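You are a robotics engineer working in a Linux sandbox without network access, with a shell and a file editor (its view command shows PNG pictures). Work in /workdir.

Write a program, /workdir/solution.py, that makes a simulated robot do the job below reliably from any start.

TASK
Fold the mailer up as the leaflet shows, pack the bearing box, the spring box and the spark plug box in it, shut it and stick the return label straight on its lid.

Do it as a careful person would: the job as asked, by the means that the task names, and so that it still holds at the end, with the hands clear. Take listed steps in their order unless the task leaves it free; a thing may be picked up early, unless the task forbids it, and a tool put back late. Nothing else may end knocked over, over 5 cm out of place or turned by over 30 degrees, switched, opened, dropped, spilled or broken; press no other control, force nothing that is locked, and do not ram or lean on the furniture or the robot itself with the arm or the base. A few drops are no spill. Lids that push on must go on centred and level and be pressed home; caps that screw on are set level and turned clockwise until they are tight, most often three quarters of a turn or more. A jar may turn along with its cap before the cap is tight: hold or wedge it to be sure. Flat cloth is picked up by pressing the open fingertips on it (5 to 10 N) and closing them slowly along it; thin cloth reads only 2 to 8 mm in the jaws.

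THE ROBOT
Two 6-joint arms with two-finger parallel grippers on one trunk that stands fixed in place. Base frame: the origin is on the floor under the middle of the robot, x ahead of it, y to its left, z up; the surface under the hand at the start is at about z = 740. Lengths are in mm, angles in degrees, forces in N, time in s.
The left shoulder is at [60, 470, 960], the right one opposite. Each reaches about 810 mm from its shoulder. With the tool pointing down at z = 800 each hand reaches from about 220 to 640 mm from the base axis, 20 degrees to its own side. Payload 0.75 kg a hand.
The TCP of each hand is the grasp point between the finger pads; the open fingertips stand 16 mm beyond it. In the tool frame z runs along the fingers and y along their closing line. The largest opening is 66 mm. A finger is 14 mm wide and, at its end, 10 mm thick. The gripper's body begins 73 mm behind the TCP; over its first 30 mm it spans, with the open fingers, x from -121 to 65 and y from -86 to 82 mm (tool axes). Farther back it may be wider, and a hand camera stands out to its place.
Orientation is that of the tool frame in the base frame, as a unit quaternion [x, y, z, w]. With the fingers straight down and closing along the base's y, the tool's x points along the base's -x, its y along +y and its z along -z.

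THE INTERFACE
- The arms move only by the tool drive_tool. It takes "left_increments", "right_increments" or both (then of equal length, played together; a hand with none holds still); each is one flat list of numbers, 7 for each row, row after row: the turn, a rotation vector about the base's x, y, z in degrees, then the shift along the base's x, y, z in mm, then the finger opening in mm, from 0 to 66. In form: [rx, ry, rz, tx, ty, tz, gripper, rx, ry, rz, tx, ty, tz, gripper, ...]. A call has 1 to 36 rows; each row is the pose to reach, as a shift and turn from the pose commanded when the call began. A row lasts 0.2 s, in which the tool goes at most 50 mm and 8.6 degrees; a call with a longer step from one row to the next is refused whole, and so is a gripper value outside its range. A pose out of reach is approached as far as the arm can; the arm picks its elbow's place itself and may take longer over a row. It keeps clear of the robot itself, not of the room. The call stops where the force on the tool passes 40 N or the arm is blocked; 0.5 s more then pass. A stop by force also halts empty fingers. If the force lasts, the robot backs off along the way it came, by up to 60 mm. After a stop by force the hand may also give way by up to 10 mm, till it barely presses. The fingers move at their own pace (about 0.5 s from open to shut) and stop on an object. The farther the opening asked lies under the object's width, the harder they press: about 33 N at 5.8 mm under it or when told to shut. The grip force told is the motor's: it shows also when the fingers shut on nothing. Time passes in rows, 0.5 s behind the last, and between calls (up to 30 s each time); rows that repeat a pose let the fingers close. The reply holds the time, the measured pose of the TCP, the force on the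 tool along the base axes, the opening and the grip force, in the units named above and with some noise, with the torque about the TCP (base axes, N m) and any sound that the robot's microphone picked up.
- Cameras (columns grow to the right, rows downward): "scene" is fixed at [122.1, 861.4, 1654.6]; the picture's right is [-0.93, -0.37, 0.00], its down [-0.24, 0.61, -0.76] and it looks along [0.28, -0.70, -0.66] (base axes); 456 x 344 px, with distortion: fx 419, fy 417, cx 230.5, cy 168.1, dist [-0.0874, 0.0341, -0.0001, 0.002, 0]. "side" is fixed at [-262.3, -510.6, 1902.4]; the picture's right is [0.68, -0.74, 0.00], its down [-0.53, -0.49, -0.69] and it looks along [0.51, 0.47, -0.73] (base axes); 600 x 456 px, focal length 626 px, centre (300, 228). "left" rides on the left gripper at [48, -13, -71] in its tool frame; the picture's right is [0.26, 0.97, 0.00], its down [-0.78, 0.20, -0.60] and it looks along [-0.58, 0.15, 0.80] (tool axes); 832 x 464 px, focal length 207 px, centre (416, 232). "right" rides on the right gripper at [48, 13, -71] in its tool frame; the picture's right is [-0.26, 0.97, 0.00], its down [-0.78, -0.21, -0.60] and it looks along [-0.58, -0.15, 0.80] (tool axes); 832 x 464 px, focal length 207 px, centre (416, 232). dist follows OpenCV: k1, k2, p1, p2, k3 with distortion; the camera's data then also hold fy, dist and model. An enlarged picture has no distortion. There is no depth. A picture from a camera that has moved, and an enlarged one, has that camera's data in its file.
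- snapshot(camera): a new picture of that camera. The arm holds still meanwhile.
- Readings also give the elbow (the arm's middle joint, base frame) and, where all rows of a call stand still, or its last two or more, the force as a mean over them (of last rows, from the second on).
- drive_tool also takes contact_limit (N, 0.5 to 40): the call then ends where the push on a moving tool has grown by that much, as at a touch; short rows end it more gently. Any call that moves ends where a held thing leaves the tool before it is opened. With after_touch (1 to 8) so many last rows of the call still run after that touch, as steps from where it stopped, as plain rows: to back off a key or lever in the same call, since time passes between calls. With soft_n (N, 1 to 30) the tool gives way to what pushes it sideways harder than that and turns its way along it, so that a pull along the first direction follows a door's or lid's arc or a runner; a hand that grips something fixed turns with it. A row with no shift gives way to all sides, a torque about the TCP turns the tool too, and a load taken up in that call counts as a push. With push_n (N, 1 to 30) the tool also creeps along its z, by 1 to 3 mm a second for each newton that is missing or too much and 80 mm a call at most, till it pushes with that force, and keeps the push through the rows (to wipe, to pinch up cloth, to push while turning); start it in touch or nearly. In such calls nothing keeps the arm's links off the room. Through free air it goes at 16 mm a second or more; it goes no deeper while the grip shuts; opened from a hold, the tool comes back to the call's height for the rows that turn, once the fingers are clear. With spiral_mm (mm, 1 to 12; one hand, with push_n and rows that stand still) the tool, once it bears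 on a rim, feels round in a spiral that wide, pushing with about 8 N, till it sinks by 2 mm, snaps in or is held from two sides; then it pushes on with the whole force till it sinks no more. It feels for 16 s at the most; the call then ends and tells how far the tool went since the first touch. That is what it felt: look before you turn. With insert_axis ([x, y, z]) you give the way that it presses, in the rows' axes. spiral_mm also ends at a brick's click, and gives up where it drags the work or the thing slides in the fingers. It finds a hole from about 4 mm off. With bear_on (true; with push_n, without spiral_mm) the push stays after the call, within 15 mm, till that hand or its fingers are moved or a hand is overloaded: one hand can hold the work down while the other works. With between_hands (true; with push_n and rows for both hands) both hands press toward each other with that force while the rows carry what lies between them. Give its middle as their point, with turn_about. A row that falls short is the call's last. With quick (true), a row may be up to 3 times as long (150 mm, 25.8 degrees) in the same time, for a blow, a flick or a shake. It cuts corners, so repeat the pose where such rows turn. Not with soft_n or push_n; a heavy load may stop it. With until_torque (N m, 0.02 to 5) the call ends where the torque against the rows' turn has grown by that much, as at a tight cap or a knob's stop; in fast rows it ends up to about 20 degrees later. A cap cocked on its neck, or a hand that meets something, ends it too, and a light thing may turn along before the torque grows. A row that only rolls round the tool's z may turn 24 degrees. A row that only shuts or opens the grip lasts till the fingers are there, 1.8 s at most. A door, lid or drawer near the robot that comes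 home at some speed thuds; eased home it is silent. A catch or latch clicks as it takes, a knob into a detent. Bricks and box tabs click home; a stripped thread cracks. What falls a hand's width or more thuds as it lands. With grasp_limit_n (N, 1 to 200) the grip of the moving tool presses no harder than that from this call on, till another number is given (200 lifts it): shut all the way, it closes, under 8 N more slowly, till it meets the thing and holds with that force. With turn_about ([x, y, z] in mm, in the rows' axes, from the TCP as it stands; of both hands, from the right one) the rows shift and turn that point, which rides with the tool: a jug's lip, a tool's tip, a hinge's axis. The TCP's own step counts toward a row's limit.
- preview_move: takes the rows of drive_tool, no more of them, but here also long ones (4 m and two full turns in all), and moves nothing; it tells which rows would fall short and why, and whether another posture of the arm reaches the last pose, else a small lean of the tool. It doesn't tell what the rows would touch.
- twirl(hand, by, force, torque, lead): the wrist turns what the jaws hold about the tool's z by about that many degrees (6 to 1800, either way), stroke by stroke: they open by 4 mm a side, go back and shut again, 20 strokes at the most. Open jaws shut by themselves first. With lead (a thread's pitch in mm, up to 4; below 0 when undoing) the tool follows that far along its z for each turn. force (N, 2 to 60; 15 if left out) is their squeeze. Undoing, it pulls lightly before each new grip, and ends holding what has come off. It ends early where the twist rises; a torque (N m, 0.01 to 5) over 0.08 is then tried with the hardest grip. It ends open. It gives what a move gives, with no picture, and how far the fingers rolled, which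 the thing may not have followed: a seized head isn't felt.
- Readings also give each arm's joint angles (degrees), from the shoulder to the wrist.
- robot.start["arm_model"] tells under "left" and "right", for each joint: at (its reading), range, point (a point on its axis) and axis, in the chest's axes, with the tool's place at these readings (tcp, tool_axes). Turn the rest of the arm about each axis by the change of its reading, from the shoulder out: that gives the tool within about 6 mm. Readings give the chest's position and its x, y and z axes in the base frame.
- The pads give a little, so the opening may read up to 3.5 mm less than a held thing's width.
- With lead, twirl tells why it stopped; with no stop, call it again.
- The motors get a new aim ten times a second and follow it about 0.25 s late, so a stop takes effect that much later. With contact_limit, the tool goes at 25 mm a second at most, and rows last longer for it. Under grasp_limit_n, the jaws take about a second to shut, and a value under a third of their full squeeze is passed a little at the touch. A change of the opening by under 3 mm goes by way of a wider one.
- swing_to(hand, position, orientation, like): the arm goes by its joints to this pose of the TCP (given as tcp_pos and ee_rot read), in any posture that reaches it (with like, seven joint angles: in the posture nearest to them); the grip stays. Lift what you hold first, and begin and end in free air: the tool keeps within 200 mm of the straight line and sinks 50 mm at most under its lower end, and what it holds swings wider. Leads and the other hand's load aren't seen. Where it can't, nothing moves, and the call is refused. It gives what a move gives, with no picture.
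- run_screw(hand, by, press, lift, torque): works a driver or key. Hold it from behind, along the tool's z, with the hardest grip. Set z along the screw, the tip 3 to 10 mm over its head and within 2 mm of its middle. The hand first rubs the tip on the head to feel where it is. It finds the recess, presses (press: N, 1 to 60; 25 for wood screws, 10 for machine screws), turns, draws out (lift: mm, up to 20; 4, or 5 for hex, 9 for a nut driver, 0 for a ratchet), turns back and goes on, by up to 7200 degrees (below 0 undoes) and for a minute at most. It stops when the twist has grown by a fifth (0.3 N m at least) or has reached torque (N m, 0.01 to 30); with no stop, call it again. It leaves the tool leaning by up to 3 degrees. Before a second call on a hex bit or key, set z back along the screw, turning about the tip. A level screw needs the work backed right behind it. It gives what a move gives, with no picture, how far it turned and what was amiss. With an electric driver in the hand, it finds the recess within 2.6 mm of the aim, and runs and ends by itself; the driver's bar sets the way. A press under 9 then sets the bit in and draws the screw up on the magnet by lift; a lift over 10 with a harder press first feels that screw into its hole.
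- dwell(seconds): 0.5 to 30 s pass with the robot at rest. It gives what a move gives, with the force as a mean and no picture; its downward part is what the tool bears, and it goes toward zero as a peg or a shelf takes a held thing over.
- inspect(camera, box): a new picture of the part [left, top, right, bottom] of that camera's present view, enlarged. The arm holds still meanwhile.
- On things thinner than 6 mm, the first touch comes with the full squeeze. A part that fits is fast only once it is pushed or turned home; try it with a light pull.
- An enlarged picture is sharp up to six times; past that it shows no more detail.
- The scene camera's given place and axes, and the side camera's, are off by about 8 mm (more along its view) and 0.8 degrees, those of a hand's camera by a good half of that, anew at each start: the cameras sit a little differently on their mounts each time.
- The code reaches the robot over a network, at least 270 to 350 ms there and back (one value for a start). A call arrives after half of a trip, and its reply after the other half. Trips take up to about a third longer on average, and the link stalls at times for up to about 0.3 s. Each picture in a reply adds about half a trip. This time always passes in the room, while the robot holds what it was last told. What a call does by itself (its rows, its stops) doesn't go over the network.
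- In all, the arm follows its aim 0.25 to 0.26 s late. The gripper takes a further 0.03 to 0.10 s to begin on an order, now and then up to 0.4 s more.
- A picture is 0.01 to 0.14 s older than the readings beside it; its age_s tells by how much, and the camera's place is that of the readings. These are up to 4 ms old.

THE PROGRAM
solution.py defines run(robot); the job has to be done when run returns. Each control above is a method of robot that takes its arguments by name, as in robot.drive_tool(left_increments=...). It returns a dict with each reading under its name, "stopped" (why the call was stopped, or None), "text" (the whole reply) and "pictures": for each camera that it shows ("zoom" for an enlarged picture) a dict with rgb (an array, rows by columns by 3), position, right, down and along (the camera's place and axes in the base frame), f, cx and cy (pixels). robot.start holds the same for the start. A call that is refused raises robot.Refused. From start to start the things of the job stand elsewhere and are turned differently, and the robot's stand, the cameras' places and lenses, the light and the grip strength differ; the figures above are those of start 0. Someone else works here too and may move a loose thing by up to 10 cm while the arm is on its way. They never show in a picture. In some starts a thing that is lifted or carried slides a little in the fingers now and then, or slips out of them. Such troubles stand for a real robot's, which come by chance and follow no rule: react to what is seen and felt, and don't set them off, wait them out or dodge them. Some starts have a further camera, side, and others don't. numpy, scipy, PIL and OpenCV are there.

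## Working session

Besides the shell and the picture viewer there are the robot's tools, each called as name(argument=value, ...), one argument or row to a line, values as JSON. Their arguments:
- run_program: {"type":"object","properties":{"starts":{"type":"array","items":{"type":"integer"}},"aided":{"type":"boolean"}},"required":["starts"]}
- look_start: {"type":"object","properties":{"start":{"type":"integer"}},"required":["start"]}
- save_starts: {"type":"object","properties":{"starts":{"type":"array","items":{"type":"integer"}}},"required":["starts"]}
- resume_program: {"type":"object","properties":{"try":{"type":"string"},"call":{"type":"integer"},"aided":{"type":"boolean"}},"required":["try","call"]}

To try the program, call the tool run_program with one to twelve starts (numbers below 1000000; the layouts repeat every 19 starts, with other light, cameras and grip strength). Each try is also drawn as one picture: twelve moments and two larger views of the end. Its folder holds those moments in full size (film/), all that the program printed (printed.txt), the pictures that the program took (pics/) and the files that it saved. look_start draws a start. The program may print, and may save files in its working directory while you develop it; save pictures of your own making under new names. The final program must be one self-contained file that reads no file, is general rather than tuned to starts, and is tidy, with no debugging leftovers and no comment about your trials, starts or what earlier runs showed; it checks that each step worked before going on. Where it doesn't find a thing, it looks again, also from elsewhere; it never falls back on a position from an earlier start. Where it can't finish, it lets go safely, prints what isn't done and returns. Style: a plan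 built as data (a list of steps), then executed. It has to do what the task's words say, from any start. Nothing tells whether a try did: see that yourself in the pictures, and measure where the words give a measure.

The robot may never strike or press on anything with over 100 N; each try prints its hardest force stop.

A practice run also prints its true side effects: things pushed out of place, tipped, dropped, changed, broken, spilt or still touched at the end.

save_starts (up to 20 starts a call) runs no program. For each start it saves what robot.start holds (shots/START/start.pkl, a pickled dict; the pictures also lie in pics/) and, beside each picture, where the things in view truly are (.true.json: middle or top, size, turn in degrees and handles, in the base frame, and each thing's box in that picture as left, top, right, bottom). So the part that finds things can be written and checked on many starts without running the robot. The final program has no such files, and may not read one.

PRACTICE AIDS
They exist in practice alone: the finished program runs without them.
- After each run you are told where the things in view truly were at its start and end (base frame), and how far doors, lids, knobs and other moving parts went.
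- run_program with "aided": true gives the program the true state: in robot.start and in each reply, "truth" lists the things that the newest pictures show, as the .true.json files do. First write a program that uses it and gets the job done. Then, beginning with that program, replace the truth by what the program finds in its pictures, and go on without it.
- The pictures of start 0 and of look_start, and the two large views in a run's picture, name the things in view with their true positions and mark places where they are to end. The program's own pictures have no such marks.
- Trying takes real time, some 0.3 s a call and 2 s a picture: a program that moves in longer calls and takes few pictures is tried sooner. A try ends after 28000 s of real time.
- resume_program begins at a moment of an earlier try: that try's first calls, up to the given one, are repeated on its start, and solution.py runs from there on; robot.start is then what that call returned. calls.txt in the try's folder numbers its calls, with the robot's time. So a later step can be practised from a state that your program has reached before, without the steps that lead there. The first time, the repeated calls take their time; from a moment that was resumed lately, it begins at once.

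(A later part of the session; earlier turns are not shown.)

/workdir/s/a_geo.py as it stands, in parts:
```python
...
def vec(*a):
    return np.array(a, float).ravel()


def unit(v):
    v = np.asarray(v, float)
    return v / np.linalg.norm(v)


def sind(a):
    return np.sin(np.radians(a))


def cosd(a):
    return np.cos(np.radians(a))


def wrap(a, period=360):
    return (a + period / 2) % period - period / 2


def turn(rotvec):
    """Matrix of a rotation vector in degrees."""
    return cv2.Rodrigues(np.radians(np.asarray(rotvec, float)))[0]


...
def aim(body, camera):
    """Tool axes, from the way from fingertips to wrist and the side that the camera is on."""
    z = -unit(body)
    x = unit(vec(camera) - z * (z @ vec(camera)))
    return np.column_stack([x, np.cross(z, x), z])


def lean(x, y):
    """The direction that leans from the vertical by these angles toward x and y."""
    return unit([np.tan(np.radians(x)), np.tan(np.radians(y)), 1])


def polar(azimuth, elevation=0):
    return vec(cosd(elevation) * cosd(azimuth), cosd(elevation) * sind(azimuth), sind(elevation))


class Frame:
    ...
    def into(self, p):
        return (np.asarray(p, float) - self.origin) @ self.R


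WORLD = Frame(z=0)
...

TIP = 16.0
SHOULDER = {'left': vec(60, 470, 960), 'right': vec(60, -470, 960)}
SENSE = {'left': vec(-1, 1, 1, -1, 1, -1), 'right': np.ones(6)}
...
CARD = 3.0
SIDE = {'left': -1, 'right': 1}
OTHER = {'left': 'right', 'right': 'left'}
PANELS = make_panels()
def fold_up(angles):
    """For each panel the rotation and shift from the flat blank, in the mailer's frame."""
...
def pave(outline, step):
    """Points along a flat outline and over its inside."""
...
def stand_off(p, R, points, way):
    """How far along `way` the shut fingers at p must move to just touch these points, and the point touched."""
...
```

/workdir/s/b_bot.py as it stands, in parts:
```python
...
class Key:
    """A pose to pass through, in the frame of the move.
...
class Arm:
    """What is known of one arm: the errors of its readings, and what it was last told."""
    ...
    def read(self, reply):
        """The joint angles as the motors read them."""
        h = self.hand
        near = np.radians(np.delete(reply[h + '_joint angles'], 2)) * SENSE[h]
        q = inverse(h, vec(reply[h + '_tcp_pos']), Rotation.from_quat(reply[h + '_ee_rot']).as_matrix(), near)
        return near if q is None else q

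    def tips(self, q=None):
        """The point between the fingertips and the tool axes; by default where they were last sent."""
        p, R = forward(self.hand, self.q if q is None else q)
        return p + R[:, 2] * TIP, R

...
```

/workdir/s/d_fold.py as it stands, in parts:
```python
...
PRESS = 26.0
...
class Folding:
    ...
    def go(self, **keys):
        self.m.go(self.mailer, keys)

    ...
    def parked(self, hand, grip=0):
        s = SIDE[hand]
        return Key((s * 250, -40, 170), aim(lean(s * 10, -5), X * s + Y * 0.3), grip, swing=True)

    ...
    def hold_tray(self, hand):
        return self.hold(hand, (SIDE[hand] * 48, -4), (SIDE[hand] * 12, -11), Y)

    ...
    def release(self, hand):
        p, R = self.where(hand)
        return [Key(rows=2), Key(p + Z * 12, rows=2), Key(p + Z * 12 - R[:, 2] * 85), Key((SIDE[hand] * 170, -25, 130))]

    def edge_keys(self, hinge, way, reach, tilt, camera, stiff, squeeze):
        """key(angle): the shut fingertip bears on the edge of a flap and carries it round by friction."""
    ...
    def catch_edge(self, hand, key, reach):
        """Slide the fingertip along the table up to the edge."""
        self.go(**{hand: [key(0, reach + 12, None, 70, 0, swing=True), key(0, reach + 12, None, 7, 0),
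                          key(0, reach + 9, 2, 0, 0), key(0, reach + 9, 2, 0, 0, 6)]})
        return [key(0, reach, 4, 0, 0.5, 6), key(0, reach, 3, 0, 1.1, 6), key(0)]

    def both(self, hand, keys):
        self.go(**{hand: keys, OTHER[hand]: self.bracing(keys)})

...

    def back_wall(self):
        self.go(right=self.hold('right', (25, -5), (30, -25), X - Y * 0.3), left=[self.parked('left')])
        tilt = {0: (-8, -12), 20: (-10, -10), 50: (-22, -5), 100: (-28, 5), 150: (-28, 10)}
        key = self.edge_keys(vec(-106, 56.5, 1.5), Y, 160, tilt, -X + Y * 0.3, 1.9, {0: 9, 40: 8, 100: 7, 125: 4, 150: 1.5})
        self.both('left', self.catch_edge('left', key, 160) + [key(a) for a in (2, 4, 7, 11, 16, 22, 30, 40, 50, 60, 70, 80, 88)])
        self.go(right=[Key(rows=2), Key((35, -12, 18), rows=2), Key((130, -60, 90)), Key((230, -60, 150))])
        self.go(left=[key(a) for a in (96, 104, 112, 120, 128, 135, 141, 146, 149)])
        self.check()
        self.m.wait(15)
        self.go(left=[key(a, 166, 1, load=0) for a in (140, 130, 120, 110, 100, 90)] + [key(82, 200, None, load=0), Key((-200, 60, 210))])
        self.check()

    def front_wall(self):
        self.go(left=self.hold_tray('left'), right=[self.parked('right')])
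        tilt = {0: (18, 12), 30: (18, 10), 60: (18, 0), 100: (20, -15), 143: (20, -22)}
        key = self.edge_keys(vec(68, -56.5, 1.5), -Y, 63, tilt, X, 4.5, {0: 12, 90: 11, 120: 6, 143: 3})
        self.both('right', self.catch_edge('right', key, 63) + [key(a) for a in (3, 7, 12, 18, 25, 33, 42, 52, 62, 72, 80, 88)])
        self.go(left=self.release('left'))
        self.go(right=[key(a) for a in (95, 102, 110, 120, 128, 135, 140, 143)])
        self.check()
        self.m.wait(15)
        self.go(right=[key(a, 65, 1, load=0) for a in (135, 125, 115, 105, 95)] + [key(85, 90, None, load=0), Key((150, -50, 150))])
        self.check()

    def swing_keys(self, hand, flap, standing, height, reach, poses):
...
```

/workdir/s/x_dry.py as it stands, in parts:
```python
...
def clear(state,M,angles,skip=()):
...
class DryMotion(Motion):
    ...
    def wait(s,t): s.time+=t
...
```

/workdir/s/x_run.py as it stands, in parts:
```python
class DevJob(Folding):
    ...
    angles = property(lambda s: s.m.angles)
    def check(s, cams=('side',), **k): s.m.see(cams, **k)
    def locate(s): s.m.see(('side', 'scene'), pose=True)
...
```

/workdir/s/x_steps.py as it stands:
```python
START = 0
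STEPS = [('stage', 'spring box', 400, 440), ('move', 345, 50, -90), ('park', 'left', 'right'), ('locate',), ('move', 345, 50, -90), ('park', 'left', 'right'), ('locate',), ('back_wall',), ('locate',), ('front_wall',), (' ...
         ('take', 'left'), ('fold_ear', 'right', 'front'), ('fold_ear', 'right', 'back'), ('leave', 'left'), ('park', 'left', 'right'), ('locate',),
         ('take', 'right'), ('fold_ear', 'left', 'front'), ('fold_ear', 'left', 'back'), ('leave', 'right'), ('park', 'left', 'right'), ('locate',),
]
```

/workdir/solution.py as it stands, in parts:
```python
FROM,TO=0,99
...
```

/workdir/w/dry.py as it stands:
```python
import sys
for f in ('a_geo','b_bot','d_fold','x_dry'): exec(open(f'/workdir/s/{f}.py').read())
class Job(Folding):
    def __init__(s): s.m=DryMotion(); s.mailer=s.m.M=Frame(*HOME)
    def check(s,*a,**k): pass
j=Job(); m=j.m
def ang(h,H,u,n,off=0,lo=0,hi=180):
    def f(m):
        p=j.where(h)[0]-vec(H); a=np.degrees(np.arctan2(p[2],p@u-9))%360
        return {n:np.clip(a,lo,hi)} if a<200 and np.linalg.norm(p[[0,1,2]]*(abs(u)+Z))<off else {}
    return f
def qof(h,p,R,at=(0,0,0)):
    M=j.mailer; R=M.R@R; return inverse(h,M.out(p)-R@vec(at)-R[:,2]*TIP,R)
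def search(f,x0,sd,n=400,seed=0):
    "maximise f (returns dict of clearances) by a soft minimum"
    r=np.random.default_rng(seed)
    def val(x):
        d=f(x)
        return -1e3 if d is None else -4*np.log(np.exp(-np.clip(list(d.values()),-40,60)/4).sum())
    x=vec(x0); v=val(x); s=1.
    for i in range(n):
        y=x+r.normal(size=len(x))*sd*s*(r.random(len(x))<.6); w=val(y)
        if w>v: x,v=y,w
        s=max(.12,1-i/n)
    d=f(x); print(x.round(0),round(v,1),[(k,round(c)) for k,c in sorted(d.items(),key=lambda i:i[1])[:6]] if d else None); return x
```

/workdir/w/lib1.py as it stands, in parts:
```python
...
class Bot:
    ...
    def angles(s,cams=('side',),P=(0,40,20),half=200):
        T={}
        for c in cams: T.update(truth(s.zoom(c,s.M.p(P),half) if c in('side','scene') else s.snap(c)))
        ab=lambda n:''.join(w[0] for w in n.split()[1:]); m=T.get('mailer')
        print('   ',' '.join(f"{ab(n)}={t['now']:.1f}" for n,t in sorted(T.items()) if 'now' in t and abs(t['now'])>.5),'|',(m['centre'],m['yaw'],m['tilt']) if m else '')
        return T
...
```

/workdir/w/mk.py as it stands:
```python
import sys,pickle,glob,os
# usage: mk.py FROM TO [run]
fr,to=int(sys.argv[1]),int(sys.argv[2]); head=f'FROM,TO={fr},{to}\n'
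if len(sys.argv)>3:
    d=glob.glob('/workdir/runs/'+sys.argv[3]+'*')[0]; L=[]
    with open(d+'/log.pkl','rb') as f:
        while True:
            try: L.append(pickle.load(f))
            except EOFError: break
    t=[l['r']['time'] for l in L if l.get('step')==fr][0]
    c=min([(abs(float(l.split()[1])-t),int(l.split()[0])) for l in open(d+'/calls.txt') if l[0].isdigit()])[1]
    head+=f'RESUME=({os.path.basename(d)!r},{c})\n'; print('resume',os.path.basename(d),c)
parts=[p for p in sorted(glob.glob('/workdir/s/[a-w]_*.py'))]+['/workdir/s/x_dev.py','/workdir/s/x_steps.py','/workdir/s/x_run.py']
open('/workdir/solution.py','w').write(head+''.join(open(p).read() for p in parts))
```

run_program(
  starts=[0],
  aided=true,
)

```text
start 0: the program ran to its end; ended at 168 s after 48 calls; force stops 1, the hardest at 59 N; side effects: none; picture: runs/024_start0/film.png
truly, at the start (base frame, mm): mailer middle [374.0, -22.0, 741.0], turned -84.0 degrees; bearing box middle [595.0, 392.0, 749.0], turned -48.0 degrees; mailer inside top [378.0, -21.0, 743.0], turned -84.0 degrees; spring box middle [424.0, 280.0, 749.0], turned 48.0 degrees; spark plug box middle [605.0, 232.0, 751.0], turned 101.0 degrees; return label middle [554.0, -312.0, 815.0], turned -120.0 degrees; mailer front wall middle [287.0, -30.0, 741.0], turned to 0.0 degrees (shut 90.0, open 0.0); mailer right outer wall middle [388.0, -156.0, 741.0], turned to -0.0 degrees (shut 90.0, open 0.0); mailer right front ear middle [300.0, -155.0, 741.0], turned to -0.0 degrees (shut 90.0, open 0.0); mailer right wall top middle [391.0, -191.0, 741.0], turned to 0.0 degrees (shut 90.0, open 0.0); mailer back wall middle [462.0, -13.0, 741.0], turned to -0.0 degrees (shut 90.0, open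 0.0); mailer right back ear middle [473.0, -138.0, 741.0], turned to 0.0 degrees (shut 90.0, open 0.0); mailer right inner wall middle [394.0, -225.0, 741.0], turned to 0.0 degrees (shut 90.0, open 0.0); mailer left front ear middle [276.0, 94.0, 741.0], turned to -0.0 degrees (shut 90.0, open 0.0); mailer left outer wall middle [361.0, 113.0, 741.0], turned to -0.0 degrees (shut 90.0, open 0.0); mailer left back ear middle [448.0, 111.0, 741.0], turned to 0.0 degrees (shut 90.0, open 0.0)
truly, at the end (base frame, mm): mailer middle [253.0, -28.0, 742.0], turned -54.0 degrees; bearing box middle [595.0, 392.0, 749.0], turned -48.0 degrees; mailer inside top [257.0, -25.0, 743.0], turned -54.0 degrees; spring box middle [406.0, 439.0, 749.0], turned 48.0 degrees; spark plug box middle [605.0, 232.0, 751.0], turned 101.0 degrees; return label middle [554.0, -312.0, 815.0], turned -120.0 degrees; mailer right front ear middle [257.0, -180.0, 742.0], turned to 1.0 degrees (shut 90.0, open 0.0); mailer left outer wall middle [174.0, 81.0, 741.0], turned to -0.1 degrees (shut 90.0, open 0.0); mailer right inner wall middle [374.0, -192.0, 742.0], turned to 0.1 degrees (shut 90.0, open 0.0); mailer left back ear middle [243.0, 119.0, 762.0], turned to 0.3 degrees (shut 90.0, open 0.0); mailer left front ear middle [110.0, 22.0, 742.0], turned to 0.5 degrees (shut 90.0, open 0.0); mailer back wall middle [318.0, 19.0, 763.0], turned to 43.3 degrees (shut 90.0, open 0.0); mailer front wall middle [183.0, -80.0, 742.0], turned to 0.0 degrees (shut 90.0, open 0.0); mailer right wall top middle [354.0, -165.0, 742.0], turned to 0.1 degrees (shut 90.0, open 0.0); mailer left wall top middle [153.0, 109.0, 741.0], turned to 0.0 degrees (shut 90.0, open 0.0); mailer right outer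 wall middle [333.0, -137.0, 742.0], turned to 0.1 degrees (shut 90.0, open 0.0)
truly, parts that move: mailer front wall turns from 90 (shut) to 0 (open) degrees: 0 at the start, 0 to 0.2 on the way, 0 at the end; mailer right outer wall turns from 90 (shut) to 0 (open) degrees: -0 at the start, -0.5 to 0.4 on the way, 0.1 at the end; mailer right front ear turns from 90 (shut) to 0 (open) degrees: -0 at the start, -0 to 1.2 on the way, 1 at the end; mailer right wall top turns from 90 (shut) to 0 (open) degrees: 0 at the start, 0 to 0.1 on the way, 0.1 at the end; mailer back wall turns from 90 (shut) to 0 (open) degrees: -0 at the start, -0 to 80.2 on the way, 43.3 at the end; mailer right back ear turns from 90 (shut) to 0 (open) degrees: 0 at the start, 0 to 0.1 on the way, 0.1 at the end; mailer right inner wall turns from 90 (shut) to 0 (open) degrees: 0 at the start, 0 to 0.1 on the way, 0.1 at the end; mailer left front ear turns from 90 (shut) to 0 (open) degrees: -0 at the start, -0 to 0.5 on the way, 0.5 at the end
== 0 stage spring box 400 440
     | ([374.0, -22.0, 741.0], -84.0, 0) 
t17 l[400,441,836] e[0,1,0] g66
== 1 move 345 50 -90
t21 l[408,67,858] e[-2,-1,-1] r[420,-102,858] e[0,-1,-1]
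t25 l[395,137,744] e[0,2,0] r[388,-38,744] e[3,-3,0]
t27 l[396,135,825] e[1,0,1] r[388,-36,824] e[2,-1,0]
== 2 park left right
t35 l[-251,-40,170] e[-1,0,0] r[249,-39,170] e[-1,1,0]
== 3 locate
     | ([358.0, 33.0, 742.0], -87.0, 0) [354.5  33.8 -87.2]
== 4 move 345 50 -90
t44 l[396,122,859] e[-1,1,0] r[400,-49,858] e[-2,0,-1]
t48 l[392,135,744] e[0,0,0] r[393,-37,744] e[5,-2,0]
t50 l[392,134,823] e[0,-1,-1] r[389,-37,824] e[1,-2,0]
== 5 park left right
t58 l[-250,-40,169] e[0,0,-1] r[249,-39,170] e[-1,1,0]
== 6 locate
     | ([355.0, 46.0, 742.0], -88.0, 0) [350.9  46.6 -87.6]
== 7 back_wall
t65 r[24,-6,7] e[-1,-1,2] l[-250,-40,169] e[0,0,-1]
t72 l[-104,235,1] e[-1,1,-1]
t80 l[-103,73,162] e[0,1,-1] r[24,-5,7] e[-1,0,2]
t84 r[230,-59,150] e[0,1,0]
t88 l[-103,-55,96] e[0,16,11]
    lw=7 lid=33 back=36 lo=2 | ([251.0, -24.0, 744.0], -55.0, 1) 
t108 l[-198,60,211] e[2,0,1]
    lw=2 lid=18 | ([253.0, -28.0, 742.0], -54.0, 0) 
== 8 locate
    lw=2 lid=18 | ([253.0, -28.0, 742.0], -54.0, 0) [247.2 -29.2 -52.9]
== 9 front_wall
t118 l[-63,-14,67] e[-15,-10,62] r[251,-39,171] e[1,1,1]
t120 r[75,-131,76] e[7,6,74]
t122 r[74,-132,75] e[6,-63,12] l[-61,-13,67] e[-13,-9,62]
t125 l[-162,-41,220] e[8,-16,90]
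t130 r[75,-77,46] e[7,-62,9]
    back=43 lid=18 | ([253.0, -28.0, 742.0], -54.0, 0) 
t149 r[152,-110,166] e[2,-60,16]
    lw=2 | ([253.0, -28.0, 742.0], -54.0, 0) 
== 10 park left right
t153 l[-245,-54,259] e[5,-14,89] r[256,-101,185] e[6,-61,15]
== 11 locate
    lw=2 | ([253.0, -28.0, 742.0], -54.0, 0) [249.6 -27.2 -53.8]
== 12 take left
t161 l[-59,-12,66] e[-11,-8,62] r[257,-101,186] e[7,-61,16]
== 13 fold_ear right front
t166 r[193,-123,22] e[0,0,0] stops so far: 1, the hardest at 59 N
FAILED stopped in row 15 (right hand): the force on the tool passed its limit at 59 N (the readings are from after the stop); the commanded pose is now the measured one
    back=43 | ([253.0, -28.0, 742.0], -54.0, 0)
```

View /workdir/runs/024_start0/film.png

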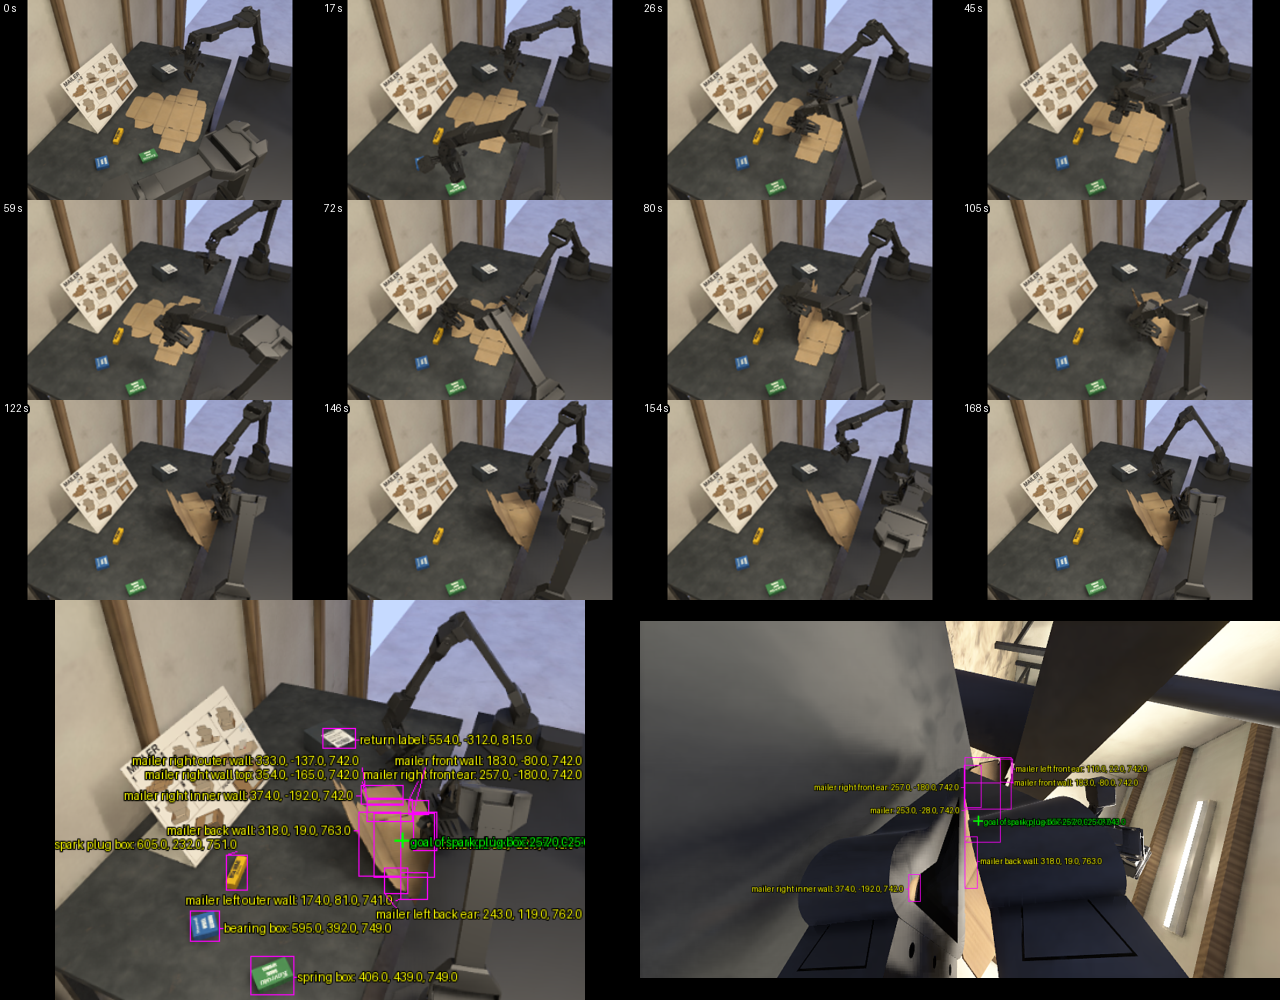

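```bash
cd /workdir && python3 - <<'E'
s=open('s/d_fold.py').read()
a=s.index("    def back_wall(self):"); b=s.index("    def front_wall(self):")
s=s[:a]+'''    def back_wall(self):
        self.go(right=self.hold_tray('right'), left=[self.parked('left')])
        tilt = {0: (-8, -12), 20: (-10, -10), 50: (-22, 0), 80: (-28, 12), 150: (-28, 0)}
        key = self.edge_keys(vec(-106, 56.5, 1.5), Y, 160, tilt, -X + Y * 0.3, 1.8, {0: 7, 40: 6, 80: 5.5, 95: 3, 150: 1.5})
        self.both('left', self.catch_edge('left', key, 160) + [key(a) for a in (2, 4, 7, 11, 16, 22, 30, 40)])
        self.check(('side', 'left'))
        self.both('left', [key(a) for a in (50, 60, 70, 80)])
        self.check(('side', 'left'))
        self.go(right=self.release('right')[:3] + self.hold_flap('right'))
        self.check(('side', 'left'))
        for A in ((88, 96, 104), (112, 120, 128), (135, 141, 146, 149)):
            self.both('left', [key(a) for a in A])
            self.check(('side', 'left'))
        self.m.wait(15)
        self.go(left=[key(a, 160, 1, load=0) for a in (140, 130, 120, 110, 100, 90)] + [key(82, 200, None, load=0), Key((-200, 60, 210))])
        self.check()

    def hold_flap(self, hand):
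        s = SIDE[hand]
        self.holding = p = vec(s * 203, 0, CARD + 1.5)
        R = aim(lean(s * 15, -11), Y)
        return [Key((s * 190, -20, 90), R), Key(p + Z * 8), Key(p, rows=2), Key(p, push=-Z * PRESS, rows=3)]

'''+s[b:]
open('s/d_fold.py','w').write(s)
E
python3 w/mk.py 7 8 024
```

```text
resume 024_start0 16
```

resume_program(
  try="024_start0",
  call=16,
  aided=true,
)

```text
start 0: the program ran to its end; ended at 117 s after 23 calls; force stops 0; side effects: return box right inner is still touched; picture: runs/025_start0/film.png
truly, at the start (base frame, mm): mailer middle [374.0, -22.0, 741.0], turned -84.0 degrees; bearing box middle [595.0, 392.0, 749.0], turned -48.0 degrees; mailer inside top [378.0, -21.0, 743.0], turned -84.0 degrees; spring box middle [424.0, 280.0, 749.0], turned 48.0 degrees; spark plug box middle [605.0, 232.0, 751.0], turned 101.0 degrees; return label middle [554.0, -312.0, 815.0], turned -120.0 degrees; mailer front wall middle [287.0, -30.0, 741.0], turned to 0.0 degrees (shut 90.0, open 0.0); mailer right outer wall middle [388.0, -156.0, 741.0], turned to -0.0 degrees (shut 90.0, open 0.0); mailer right front ear middle [300.0, -155.0, 741.0], turned to -0.0 degrees (shut 90.0, open 0.0); mailer right wall top middle [391.0, -191.0, 741.0], turned to 0.0 degrees (shut 90.0, open 0.0); mailer back wall middle [462.0, -13.0, 741.0], turned to -0.0 degrees (shut 90.0, open 0.0); mailer right back ear middle [473.0, -138.0, 741.0], turned to 0.0 degrees (shut 90.0, open 0.0); mailer right inner wall middle [394.0, -225.0, 741.0], turned to 0.0 degrees (shut 90.0, open 0.0); mailer left front ear middle [276.0, 94.0, 741.0], turned to -0.0 degrees (shut 90.0, open 0.0); mailer left outer wall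 middle [361.0, 113.0, 741.0], turned to -0.0 degrees (shut 90.0, open 0.0); mailer left back ear middle [448.0, 111.0, 741.0], turned to 0.0 degrees (shut 90.0, open 0.0)
truly, at the end (base frame, mm): mailer middle [354.0, 44.0, 742.0], turned -87.0 degrees; bearing box middle [595.0, 392.0, 749.0], turned -48.0 degrees; mailer inside top [358.0, 45.0, 743.0], turned -87.0 degrees; spring box middle [406.0, 439.0, 749.0], turned 47.0 degrees; spark plug box middle [605.0, 232.0, 751.0], turned 101.0 degrees; return label middle [554.0, -312.0, 815.0], turned -120.0 degrees; mailer right inner wall middle [366.0, -159.0, 741.0], turned to 0.4 degrees (shut 90.0, open 0.0); mailer right wall top middle [364.0, -125.0, 741.0], turned to -0.3 degrees (shut 90.0, open 0.0); mailer right outer wall middle [362.0, -90.0, 742.0], turned to -0.0 degrees (shut 90.0, open 0.0); mailer right front ear middle [275.0, -85.0, 742.0], turned to 0.1 degrees (shut 90.0, open 0.0); mailer right back ear middle [447.0, -75.0, 749.0], turned to 0.1 degrees (shut 90.0, open 0.0); mailer right lid wing middle [532.0, -61.0, 771.0], turned to 0.1 degrees (shut 90.0, open 0.0); mailer front wall middle [267.0, 39.0, 742.0], turned to 0.1 degrees (shut 90.0, open 0.0); mailer left back ear middle [432.0, 174.0, 749.0], turned to 0.1 degrees (shut 90.0, open 0.0); mailer back wall middle [441.0, 50.0, 750.0], turned to 14.8 degrees (shut 90.0, open 0.0); mailer left inner wall middle [342.0, 248.0, 742.0], turned to 0.0 degrees (shut 90.0, open 0.0)
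truly, parts that move: mailer front wall turns from 90 (shut) to 0 (open) degrees: 0 at the start, 0 to 0.2 on the way, 0.1 at the end; mailer right outer wall turns from 90 (shut) to 0 (open) degrees: -0 at the start, -0 to -0 on the way, -0 at the end; mailer right front ear turns from 90 (shut) to 0 (open) degrees: -0 at the start, -0 to 0.1 on the way, 0.1 at the end; mailer right wall top turns from 90 (shut) to 0 (open) degrees: 0 at the start, -0.3 to 0 on the way, -0.3 at the end; mailer back wall turns from 90 (shut) to 0 (open) degrees: -0 at the start, -0 to 31.2 on the way, 14.8 at the end; mailer right back ear turns from 90 (shut) to 0 (open) degrees: 0 at the start, 0 to 0.1 on the way, 0.1 at the end; mailer right inner wall turns from 90 (shut) to 0 (open) degrees: 0 at the start, 0 to 0.4 on the way, 0.4 at the end; mailer left front ear turns from 90 (shut) to 0 (open) degrees: -0 at the start, -0 to -0 on the way, -0 at the end
== 7 back_wall
t64 r[48,-4,4] e[0,0,-1] l[-252,-41,169] e[-2,-1,-1]
t70 l[-104,234,1] e[0,0,-1]
t76 l[-105,190,104] e[-1,2,0] r[48,-4,4] e[0,0,-1]
    lw=4 back=31 lid=13 | ([353.0, 44.0, 741.0], -87.0, 0) 
t80 l[-104,92,154] e[0,-2,-5] r[48,-4,4] e[0,0,-1]
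    back=13 | ([353.0, 44.0, 741.0], -87.0, 0) 
t86 r[203,0,4] e[0,0,-1]
    back=15 | ([354.0, 45.0, 742.0], -87.0, 0) 
t90 l[-103,28,155] e[0,0,-3] r[203,0,4] e[0,0,-1]
     | ([354.0, 45.0, 742.0], -87.0, 0) 
t93 l[-103,-33,127] e[0,-1,-2] r[203,0,4] e[0,0,-1]
     | ([354.0, 45.0, 742.0], -87.0, 0) 
t96 l[-104,-72,84] e[-1,0,-2] r[203,0,4] e[0,0,-1]
     | ([354.0, 45.0, 742.0], -87.0, 0) 
t116 l[-200,60,209] e[0,0,-1]
    back=15 | ([354.0, 44.0, 742.0], -87.0, 0)
```

```bash
cd /workdir
cat > s/d_fold.py <<'E'


# ---------------------------------------------------------------- folding

HOME = (345, 50, -90)
PRESS = 26.0


def along(a, points):
    """Linear interpolation in a table of {angle: value}."""
    return vec([np.interp(a, list(points), column) for column in np.array([vec(v) for v in points.values()]).T])


class Flap:
    """A flap on a level hinge, as the flank of the shut fingers lifts it by its edge.

    hinge: a point on the hinge; way: where the flap points when flat; reach: from there to the edge;
    stiff: the force that bends it; tilt: {angle: the hand's lean}; camera: the side that the camera is on.
    """

    def __init__(self, hinge, way, reach, stiff, tilt, camera):
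        self.hinge, self.way, self.reach = vec(*hinge, CARD / 2), way, reach
        self.stiff, self.tilt, self.camera = stiff, tilt, camera

    def key(self, a, depth=0, gap=0, rise=0, squeeze=0, bend=0, down=0, rows=2, swing=False):
        """The edge lies `depth` up the flank; once the flap leans over, the fingertip bears on its face."""
        out, round_ = self.way * cosd(a) + Z * sind(a), Z * cosd(a) - self.way * sind(a)
        R = aim(lean(*along(a, self.tilt)), self.camera)
        flank = -np.sign(R[:, 1] @ self.way)
        over = (R[:, 1] * flank * FLANK - R[:, 2]) @ round_ < 0
        r, depth = (self.reach - depth, 0) if over else (self.reach, depth)
        return Key(self.hinge + out * r - round_ * CARD / 2 + self.way * gap + Z * rise, R, 0,
                   (round_ * bend - out * squeeze) * self.stiff - Z * down, rows,
                   (0, flank * (FINGER + FLANK * depth), -depth), swing)


class Folding:
    """The moves on the mailer. Poses are in its frame: x to its right, y toward the lid, z up from the table."""

    def go(self, **keys):
        self.m.go(self.mailer, keys)

    def where(self, hand):
        p, R = self.m.arms[hand].tips()
        return self.mailer.into(p), self.mailer.R.T @ R

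    def parked(self, hand, grip=0):
        s = SIDE[hand]
        return Key((s * 250, -40, 170), aim(lean(s * 10, -5), X * s + Y * 0.3), grip, swing=True)

    def hold(self, hand, spot, tilt, camera):
        """Press the blank to the table at this spot."""
        body, p = lean(*tilt), vec(*spot, CARD + 1.5)
        R = aim(body, camera)
        self.holding = p
        return [Key((SIDE[hand] * 190, -25, 110), R, 0, swing=True), Key(p + body * 80 + Z * 8), Key(p + Z * 8),
                Key(p, rows=2), Key(p, push=-Z * PRESS, rows=3)]

    def hold_tray(self, hand):
        return self.hold(hand, (SIDE[hand] * 48, -4), (SIDE[hand] * 12, -11), Y)

    def release(self, hand):
        p, R = self.where(hand)
        return [Key(rows=2), Key(p + Z * 12, rows=2), Key(p + Z * 12 - R[:, 2] * 80), Key((SIDE[hand] * 190, -25, 110))]

    def both(self, hand, keys):
        """Play these keys while the holding hand takes up their sideways push."""
        self.go(**{hand: keys, OTHER[hand]: [Key(self.holding, push=-Z * PRESS - k.push * (0.8, 0.8, 0), rows=k.rows) for k in keys]})

    def drag(self, goal):
        """Slide the blank to this place under two fingertips."""
        start, middle = self.mailer, vec(0, 45, CARD + 1)
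        spin, shift = wrap(goal.yaw - start.yaw), goal.out(middle) - start.out(middle)
        n = int(max(np.linalg.norm(shift) / 12, abs(spin) / 5)) + 2
        keys = {}
        for hand, s in SIDE.items():
            R = aim(lean(0, -s * 14), Y * s)
            path = [start.out(middle) + shift * t - turn(Z * spin * (t - 0.5)) @ Y * s * 85 for t in np.linspace(0, 1, n)]
            keys[hand] = ([Key(path[0] + Z * 25, R, 0, rows=8), Key(path[0], rows=3), Key(path[0], push=-Z * 9, rows=2)]
                          + [Key(b, push=unit(b - a + 1e-6) * 4 - Z * 9, rows=1) for a, b in zip(path, path[1:])])
        self.m.go(WORLD, {h: [Key(k[0].p + Z * 90, k[0].R, 0, swing=True)] for h, k in keys.items()})
        self.m.go(WORLD, keys)
        self.m.go(WORLD, {h: [Key(rows=2), Key(k[-1].p + Z * 80, rows=3)] for h, k in keys.items()})
        self.mailer = goal

    def nick(self, hand, flap, squeeze, angle=34):
        """Slide the fingertip along the table up to the edge and lift it by friction, so that it stays a little up."""
        self.go(**{hand: [flap.key(0, gap=12, rise=60, rows=None, swing=True), flap.key(0, gap=12, rise=7, rows=None),
                          flap.key(0, gap=9), flap.key(0, gap=9, down=6)]})
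        self.both(hand, [flap.key(0, squeeze=squeeze / 2, down=6, rows=4), flap.key(0, squeeze=squeeze, down=6, rows=3),
                         flap.key(0, squeeze=squeeze)]
                  + [flap.key(a, squeeze=squeeze, bend=min(a / 14, 1)) for a in angle * vec(0.08, 0.18, 0.32, 0.5, 0.75, 1)]
                  + [flap.key(angle * 0.7, squeeze=squeeze * 0.7, bend=0.6), flap.key(angle * 0.45, squeeze=0.5),
                     flap.key(angle * 0.45, gap=12)])

    def carry(self, hand, flap, start, end, depth, squeeze=2.5):
        """Reach down behind the raised edge and bend the flap on to this angle."""
        self.go(**{hand: [flap.key(start, depth, gap=12, rows=None)]})
        self.both(hand, [flap.key(start, depth, squeeze=squeeze / 2, rows=3)]
                  + [flap.key(a, depth, squeeze=squeeze * np.interp(a, (45, 85), (1, 0)), bend=min((a - start) / 25, 1))
                     for a in np.linspace(start, end, int((end - start) / 11) + 2)[1:]])

    def ease(self, hand, flap, start, end, depth):
        """Let the flap come back to rest against the finger, and leave it."""
        self.both(hand, [flap.key(a, depth, rows=1) for a in np.linspace(start, end, int((start - end) / 9) + 2)[1:]]
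                  + [flap.key(end, depth, gap=12), flap.key(end, depth, gap=15, rise=depth + 25)])

    def front_wall(self):
        self.go(left=self.hold('left', (-35, 22), (-18, 8), X), right=[self.parked('right')])
        flap = Flap((60, -56.5), -Y, 63, 4.5, {0: (0, 12), 34: (4, 10), 60: (10, 5), 100: (16, -5), 143: (16, -12)}, X)
        self.nick('right', flap, 2.7)
        self.check()
        self.carry('right', flap, 13, 143, 11)
        self.check()
        self.m.wait(15)
        self.ease('right', flap, 143, 75, 11)
        self.check()

    def back_wall(self):
        self.go(left=self.release('left') + [self.parked('left')], right=[self.parked('right')])
        self.go(right=self.hold_tray('right'))
        flap = Flap((-110, 56.5), Y, 159, 1.8, {0: (-8, -12), 25: (-10, -10), 50: (-20, 0), 80: (-25, 5), 150: (-25, -5)}, -X + Y * 0.3)
        self.nick('left', flap, 4.5, 38)
        self.check()
        self.carry('left', flap, 13, 78, 22)
        self.check()
        self.ease('left', flap, 78, 32, 22)
        self.check()
        self.go(right=self.release('right')[:3] + self.hold('right', (203, 0), (25, -8), Y)[1:])
        self.carry('left', flap, 36, 147, 22, 0.6)
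        self.check()
        self.m.wait(15)
        self.ease('left', flap, 147, 76, 22)
        self.check()

    def swing_keys(self, hand, flap, standing, height, reach, poses):
        """key(angle): the shut fingertip pushes a flap round its upright hinge. poses: {angle: (azimuth, elevation, roll)}"""
        s, (_, at, way, outline) = SIDE[hand], PANELS[flap]
        face = pave(outline, 2) - Z * CARD / 2

        def key(a, gap=0, rows=2, r=reach, swing=False):
            azimuth, elevation, roll = along(a, poses)
            R = aim(polar(azimuth, elevation) * (s, 1, 1), -Z) @ turn(Z * roll * s)
            Rf, tf = fold_up({**standing, flap: a})[flap]
            p = Rf @ (at + way * r + Y * height) + tf
            off, self.touched = stand_off(p, R, face @ Rf.T + tf, -Rf[:, 2])
            return Key(p - Rf[:, 2] * (off + gap), R, 0, Rf[:, 2] * (0 if gap else 2), rows, swing=swing)
        return key

    def fold_ear(self, hand, wall, angle=155):
        s, w = SIDE[hand], 1 if wall == 'back' else -1
        poses = {'front': {0: (-1, 47, 50), 80: (-12, 48, 3), 155: (0, 43, 21)},
                 'back': {0: (0, 42, -60), 80: (-20, 42, 6), 155: (-21, 37, -3)}}[wall]
        key = self.swing_keys(hand, f'{hand} {wall} ear', self.angles, w * 74, 38 - w * 4, poses)
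        start = key(0, 10)
        self.go(**{hand: [Key(start.p + (s * 50, 0, 60), start.R, 0, swing=True), Key(start.p + (s * 20, 0, 10)), start]
                   + [key(a) for a in np.linspace(0, angle, 12)]})
        self.check()
        self.m.wait(15)
        end = key(80, 12)
        self.go(**{hand: [key(a, 2, 1) for a in np.linspace(angle, 85, 8)] + [end, Key(end.p + (s * 60, 0, 30))]})
        self.check()
E
python3 - <<'E'
s=open('/workdir/s/a_geo.py').read()
s=s.replace("TIP = 16.0\n","TIP, FINGER, FLANK = 16.0, 9.0, 0.27\n")
open('/workdir/s/a_geo.py','w').write(s)
s=open('/workdir/s/d_fold.py').read()
s=s.replace("self.go(right=self.release('right')[:3] + self.hold('right', (203, 0), (25, -8), Y)[1:])","self.go(right=self.release('right')[:3] + self.hold('right', (203, 0), (25, -8), Y))")
open('/workdir/s/d_fold.py','w').write(s)
E
cat > w/t.py <<'E'
exec(open('/workdir/w/dry.py').read())
j.angles=m.angles
# the angle follows the keys
_k=Flap.key; cur={}
def key(s,a,*x,**k):
    r=_k(s,a,*x,**k); r.a=a; return r
Flap.key=key
_r=Arm.route
def route(s,frame,keys):
    out=[]; q0,p0,g0=s.q,s.push,s.grip
    for k in keys:
        rows=_r(s,frame,[k]); s.q,s.push,s.grip=rows[-1]; out+=rows
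        if hasattr(k,'a'): cur.setdefault('rows',{})[len(out)-1]=k.a
    s.q,s.push,s.grip=q0,p0,g0
    return out
Arm.route=route
_go=DryMotion.go
def go(s,frame,keys,**o):
    cur['rows']={}; cur['i']=0
    def ex(m):
        i=cur['i']; cur['i']+=1; R=cur['rows']
        return cur['f'](np.interp(i,list(R),list(R.values()))) if R and cur.get('f') and i>=min(R) else {}
    s.expect=ex; _go(s,frame,keys,**o)
DryMotion.go=go
if __name__=='__main__':
    cur['f']=lambda a:{'front':a}
    j.front_wall(); m.angles['front']=83
    cur['f']=lambda a:{'back':a-min(a*.25,7),'lid':min(a*.4,12)}
    j.back_wall()
E
python3 w/t.py
```

```text
#0 n29 
#1 n21 r.rail/platform=4@18
#2 n27 r.fing/front=-2@10 r.rail/platform=4@0
#3 n1 r.rail/platform=4@0 r.fing/platform=8@0 r.fing/front=8@0 r.cube/platform=11@0
#4 n27 r.fing/front=-2@3 r.rail/platform=5@0 l.fing/front=10@26
#5 n12 r.fing/front=-1@7
#6 n47 
#7 n27 
#8 n29 
#9 n27 l.fing/lwing=-3@21 l.fing/lid=5@23 l.fing/tuck=7@18
#10 n2 l.fing/tuck=-1@1 l.fing/lwing=0@1 l.fing/lid=1@1 l.rail/leaflet=7@1
#11 n15 l.fing/lwing=-7@3 l.fing/lid=-2@3 l.fing/tuck=-1@6 l.rail/leaflet=11@0
#12 n10 l.fing/lwing=-5@5 l.fing/tuck=-2@7 l.fing/lid=-1@5Traceback (most recent call last):
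  File "/workdir/w/t.py", line 29, in <module>
    j.back_wall()
    ~~~~~~~~~~~^^
  File "<string>", line 129, in back_wall
  File "<string>", line 41, in go
  File "/workdir/w/t.py", line 23, in go
    s.expect=ex; _go(s,frame,keys,**o)
                 ~~~^^^^^^^^^^^^^^^^^^
  File "<string>", line 66, in go
  File "/workdir/w/t.py", line 12, in route
    rows=_r(s,frame,[k]); s.q,s.push,s.grip=rows[-1]; out+=rows
  File "<string>", line 58, in route
Failed: the right hand cannot go straight to [ 345. -153.  752.]
```

```bash
cd /workdir && cat > w/t2.py <<'E'
exec(open('/workdir/w/dry.py').read())
for t in ((25,-8),(25,5),(22,12),(15,0),(18,-20)):
  for cam in (Y,-Y,-X):
    R=aim(lean(*t),cam)
    print(t,cam[:2],[np.degrees(qof('right',p,R))[3:].round() for p in ((190,-25,110),vec(203,0,4)+lean(*t)*80,(203,0,4))],
      min((round(c),k[1:]) for a in (100,115,130,147) for k,c in clear({'right':(qof('right',(203,0,4),R),0)},j.mailer,{'back':a-7,'lid':12,'front':83}).items() if k[1]!='joint'))
E
python3 w/t2.py
```

```text
(25, -8) [0. 1.] [array([  26.,   27., -154.]), array([-140.,  -23.,    5.]), array([ 61.,  15., 166.])] (11, ('rail', 'right wing'))
(25, -8) [-0. -1.] [array([26., 27., 26.]), array([40., 23.,  5.]), array([ 61.,  15., -14.])] (11, ('rail', 'right wing'))
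(25, -8) [-1. -0.] [array([ 26.,  27., 113.]), array([40., 23., 91.]), array([61., 15., 72.])] (22, ('cube', 'right wing'))
(25, 5) [0. 1.] [array([  33.,   42., -164.]), array([-143.,  -41.,    3.]), array([-133.,  -32.,   -4.])] (12, ('rail', 'right wing'))
(25, 5) [-0. -1.] [array([33., 42., 16.]), array([37., 41.,  3.]), array([47., 32., -4.])] (12, ('rail', 'right wing'))
(25, 5) [-1. -0.] [array([ 33.,  42., 109.]), array([37., 41., 95.]), array([47., 32., 88.])] (22, ('cube', 'right wing'))
(22, 12) [0. 1.] [array([  31.,   52., -161.]), array([-148.,  -52.,    8.]), array([-142.,  -41.,    4.])] (6, ('rail', 'right wing'))
(22, 12) [-0. -1.] [array([31., 52., 19.]), array([32., 52.,  8.]), array([38., 41.,  4.])] (6, ('rail', 'right wing'))
(22, 12) [-1. -0.] [array([ 31.,  52., 113.]), array([ 32.,  52., 103.]), array([38., 41., 98.])] (18, ('cube', 'right wing'))
(15, 0) [0. 1.] [array([  15.,   44., -143.]), array([  18.,   40., -153.]), array([  23.,   30., -157.])] (-3, ('rail', 'right wing'))
(15, 0) [-0. -1.] [array([15., 44., 37.]), array([18., 40., 27.]), array([23., 30., 23.])] (-3, ('rail', 'right wing'))
(15, 0) [-1. -0.] [array([ 15.,  44., 127.]), array([ 18.,  40., 117.]), array([ 23.,  30., 113.])] (10, ('cube', 'right wing'))
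(18, -20) [0. 1.] [array([ -15.,   23., -110.]), array([ -17.,   13., -110.]), array([-50.,   5., -78.])] (1, ('rail', 'right wing'))
(18, -20) [-0. -1.] [array([-15.,  23.,  70.]), array([-17.,  13.,  70.]), array([-50.,   5., 102.])] (1, ('rail', 'right wing'))
(18, -20) [-1. -0.] [array([-15.,  23., 154.]), array([-17.,  13., 154.]), array([130.,  -5.,   6.])] (12, ('cube', 'right wing'))
```

```bash
cd /workdir && python3 - <<'E'
s=open('/workdir/s/d_fold.py').read()
s=s.replace("self.hold('right', (203, 0), (25, -8), Y))","self.hold('right', (208, 0), (11, 0), -X))")
s=s.replace("Flap((-110, 56.5), Y, 159, 1.8, {0: (-8, -12), 25: (-10, -10), 50: (-20, 0),","Flap((-115, 56.5), Y, 157, 1.8, {0: (-10, -12), 25: (-15, -10), 50: (-22, 0),")
s=s.replace("{0: (0, 12), 34: (4, 10),","{0: (0, 14), 34: (3, 12),")
open('/workdir/s/d_fold.py','w').write(s)
s=open('/workdir/s/x_steps.py').read()
s=s.replace("('back_wall',), ('locate',), ('front_wall',), ('park', 'left', 'right'), ('locate',),","('front_wall',), ('back_wall',), ('leave', 'right'), ('park', 'left', 'right'), ('locate',),")
open('/workdir/s/x_steps.py','w').write(s)
s=open('/workdir/s/x_run.py').read()
s=s.replace("def check(s, cams=('side',), **k)","def check(s, cams=('side', 'scene'), **k)")
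open('/workdir/s/x_run.py','w').write(s)
E
python3 w/t.py; python3 w/mk.py 7 12 024
```

```text
#0 n29 
#1 n21 r.rail/platform=5@18
#2 n27 r.fing/front=-2@10 r.rail/platform=5@0
#3 n1 r.rail/platform=6@0 r.fing/front=8@0 r.fing/platform=10@0
#4 n27 r.fing/front=-2@3 r.rail/platform=8@0 l.fing/front=10@26
#5 n12 r.fing/front=-1@7
#6 n47 
#7 n27 
#8 n28 
#9 n27 l.fing/lwing=-3@21 l.fing/lid=10@15 l.fing/tuck=12@19
#10 n2 l.fing/lwing=1@1 l.fing/tuck=4@1 l.fing/lid=6@1 l.rail/leaflet=9@1
#11 n15 l.fing/lwing=-7@3 l.fing/lid=3@3 l.fing/tuck=4@7
#12 n10 l.fing/lwing=-6@5 l.fing/tuck=3@7 l.fing/lid=4@5
#13 n62 l.fing/tuck=7@0
#14 n2 l.fing/lwing=3@1 l.fing/tuck=4@1 l.fing/lid=8@1
#15 n25 l.fing/lwing=-6@3 l.fing/tuck=3@2 l.fing/lid=4@2 r.cube/rwing=9@21
#16 n12 l.fing/lwing=-3@7 l.fing/lid=4@4 r.cube/rwing=9@1
resume 024_start0 16
```

resume_program(
  try="024_start0",
  call=16,
  aided=true,
)

```text
start 0: the program ran to its end; ended at 207 s after 42 calls; force stops 0; side effects: none; picture: runs/026_start0/film.png
truly, at the start (base frame, mm): mailer middle [374.0, -22.0, 741.0], turned -84.0 degrees; bearing box middle [595.0, 392.0, 749.0], turned -48.0 degrees; mailer inside top [378.0, -21.0, 743.0], turned -84.0 degrees; spring box middle [424.0, 280.0, 749.0], turned 48.0 degrees; spark plug box middle [605.0, 232.0, 751.0], turned 101.0 degrees; return label middle [554.0, -312.0, 815.0], turned -120.0 degrees; mailer front wall middle [287.0, -30.0, 741.0], turned to 0.0 degrees (shut 90.0, open 0.0); mailer right outer wall middle [388.0, -156.0, 741.0], turned to -0.0 degrees (shut 90.0, open 0.0); mailer right front ear middle [300.0, -155.0, 741.0], turned to -0.0 degrees (shut 90.0, open 0.0); mailer right wall top middle [391.0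, -191.0, 741.0], turned to 0.0 degrees (shut 90.0, open 0.0); mailer back wall middle [462.0, -13.0, 741.0], turned to -0.0 degrees (shut 90.0, open 0.0); mailer right back ear middle [473.0, -138.0, 741.0], turned to 0.0 degrees (shut 90.0, open 0.0); mailer right inner wall middle [394.0, -225.0, 741.0], turned to 0.0 degrees (shut 90.0, open 0.0); mailer left front ear middle [276.0, 94.0, 741.0], turned to -0.0 degrees (shut 90.0, open 0.0); mailer left outer wall middle [361.0, 113.0, 741.0], turned to -0.0 degrees (shut 90.0, open 0.0); mailer left back ear middle [448.0, 111.0, 741.0], turned to 0.0 degrees (shut 90.0, open 0.0)
truly, at the end (base frame, mm): mailer middle [349.0, 42.0, 744.0], turned -85.0 degrees; bearing box middle [595.0, 392.0, 749.0], turned -48.0 degrees; mailer inside top [353.0, 43.0, 746.0], turned -85.0 degrees; spring box middle [406.0, 439.0, 749.0], turned 47.0 degrees; spark plug box middle [605.0, 232.0, 751.0], turned 101.0 degrees; return label middle [554.0, -312.0, 815.0], turned -120.0 degrees; mailer left inner wall middle [332.0, 246.0, 744.0], turned to 0.0 degrees (shut 90.0, open 0.0); mailer right inner wall middle [367.0, -161.0, 744.0], turned to 0.1 degrees (shut 90.0, open 0.0); mailer left wall top middle [335.0, 212.0, 744.0], turned to 0.0 degrees (shut 90.0, open 0.0); mailer right wall top middle [364.0, -127.0, 744.0], turned to -0.1 degrees (shut 90.0, open 0.0); mailer right front ear middle [274.0, -90.0, 749.0], turned to 0.1 degrees (shut 90.0, open 0.0); mailer right outer wall middle [361.0, -92.0, 744.0], turned to 0.0 degrees (shut 90.0, open 0.0); mailer left outer wall middle [338.0, 177.0, 744.0], turned to 0.0 degrees (shut 90.0, open 0.0); mailer left front ear middle [253.0, 159.0, 749.0],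 turned to 0.0 degrees (shut 90.0, open 0.0); mailer left back ear middle [425.0, 174.0, 742.0], turned to 0.2 degrees (shut 90.0, open 0.0); mailer right back ear middle [446.0, -75.0, 742.0], turned to 0.1 degrees (shut 90.0, open 0.0)
truly, parts that move: mailer front wall turns from 90 (shut) to 0 (open) degrees: 0 at the start, 0 to 0.2 on the way, 0.1 at the end; mailer right outer wall turns from 90 (shut) to 0 (open) degrees: -0 at the start, -0 to 0.1 on the way, 0 at the end; mailer right front ear turns from 90 (shut) to 0 (open) degrees: -0 at the start, -0 to 0.1 on the way, 0.1 at the end; mailer right wall top turns from 90 (shut) to 0 (open) degrees: 0 at the start, -0.1 to 0 on the way, -0.1 at the end; mailer back wall turns from 90 (shut) to 0 (open) degrees: -0 at the start, -0 to 3.8 on the way, 3.8 at the end; mailer right back ear turns from 90 (shut) to 0 (open) degrees: 0 at the start, 0 to 0.1 on the way, 0.1 at the end; mailer right inner wall turns from 90 (shut) to 0 (open) degrees: 0 at the start, 0 to 0.2 on the way, 0.1 at the end; mailer left front ear turns from 90 (shut) to 0 (open) degrees: -0 at the start, -0 to -0 on the way, 0 at the end
== 7 front_wall
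t70 l[-33,22,4] e[2,0,-1] r[251,-39,170] e[1,1,0]
t74 r[59,-136,1] e[-1,1,-1]
t81 r[53,-136,25] e[-7,3,6] l[-33,21,4] e[2,-1,0]
     | ([354.0, 44.0, 741.0], -87.0, 0) 
t83 r[52,-142,13] e[-7,2,7]
t89 r[56,-19,36] e[-4,6,4] l[-33,21,4] e[2,-1,0]
     | ([354.0, 44.0, 741.0], -87.0, 0) 
t110 r[52,-100,94] e[-5,2,6] l[-33,21,4] e[2,-1,0]
     | ([354.0, 44.0, 741.0], -87.0, 0) 
== 8 back_wall
t122 l[-250,-41,169] e[0,-1,-1] r[246,-38,174] e[-4,2,4]
t128 r[45,-4,4] e[-3,0,-1]
t135 l[-113,230,1] e[0,0,-1]
t141 l[-113,227,48] e[-1,0,0] r[48,-3,4] e[0,1,-1]
    back=3 lid=-2 | ([349.0, 41.0, 741.0], -85.0, 0) 
t143 l[-106,241,18] e[0,1,0]
t147 l[-99,102,135] e[2,-1,0] r[48,-2,4] e[0,2,-1]
    back=3 | ([349.0, 41.0, 741.0], -85.0, 0) 
t151 l[-105,222,115] e[0,0,2] r[48,-3,4] e[0,1,-1]
    back=3 lid=-2 | ([349.0, 41.0, 741.0], -85.0, 0) 
t167 r[206,-2,3] e[-2,-2,-2]
t168 l[-103,212,75] e[1,-1,0]
t174 l[-113,-48,77] e[0,0,-1] r[206,-2,3] e[-2,-2,-2]
     | ([349.0, 42.0, 742.0], -85.0, 0) 
t194 l[-103,124,183] e[-1,1,2] r[206,-2,3] e[-2,-2,-2]
    lid=-2 | ([349.0, 42.0, 742.0], -85.0, 0) 
== 9 leave right
t198 r[185,-24,114] e[-5,1,4]
== 10 park left right
t206 l[-249,-39,170] e[1,1,0] r[244,-39,175] e[-6,1,5]
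== 11 locate
     | ([349.0, 42.0, 744.0], -85.0, 3) [345.6  43.1 -85.1]
```

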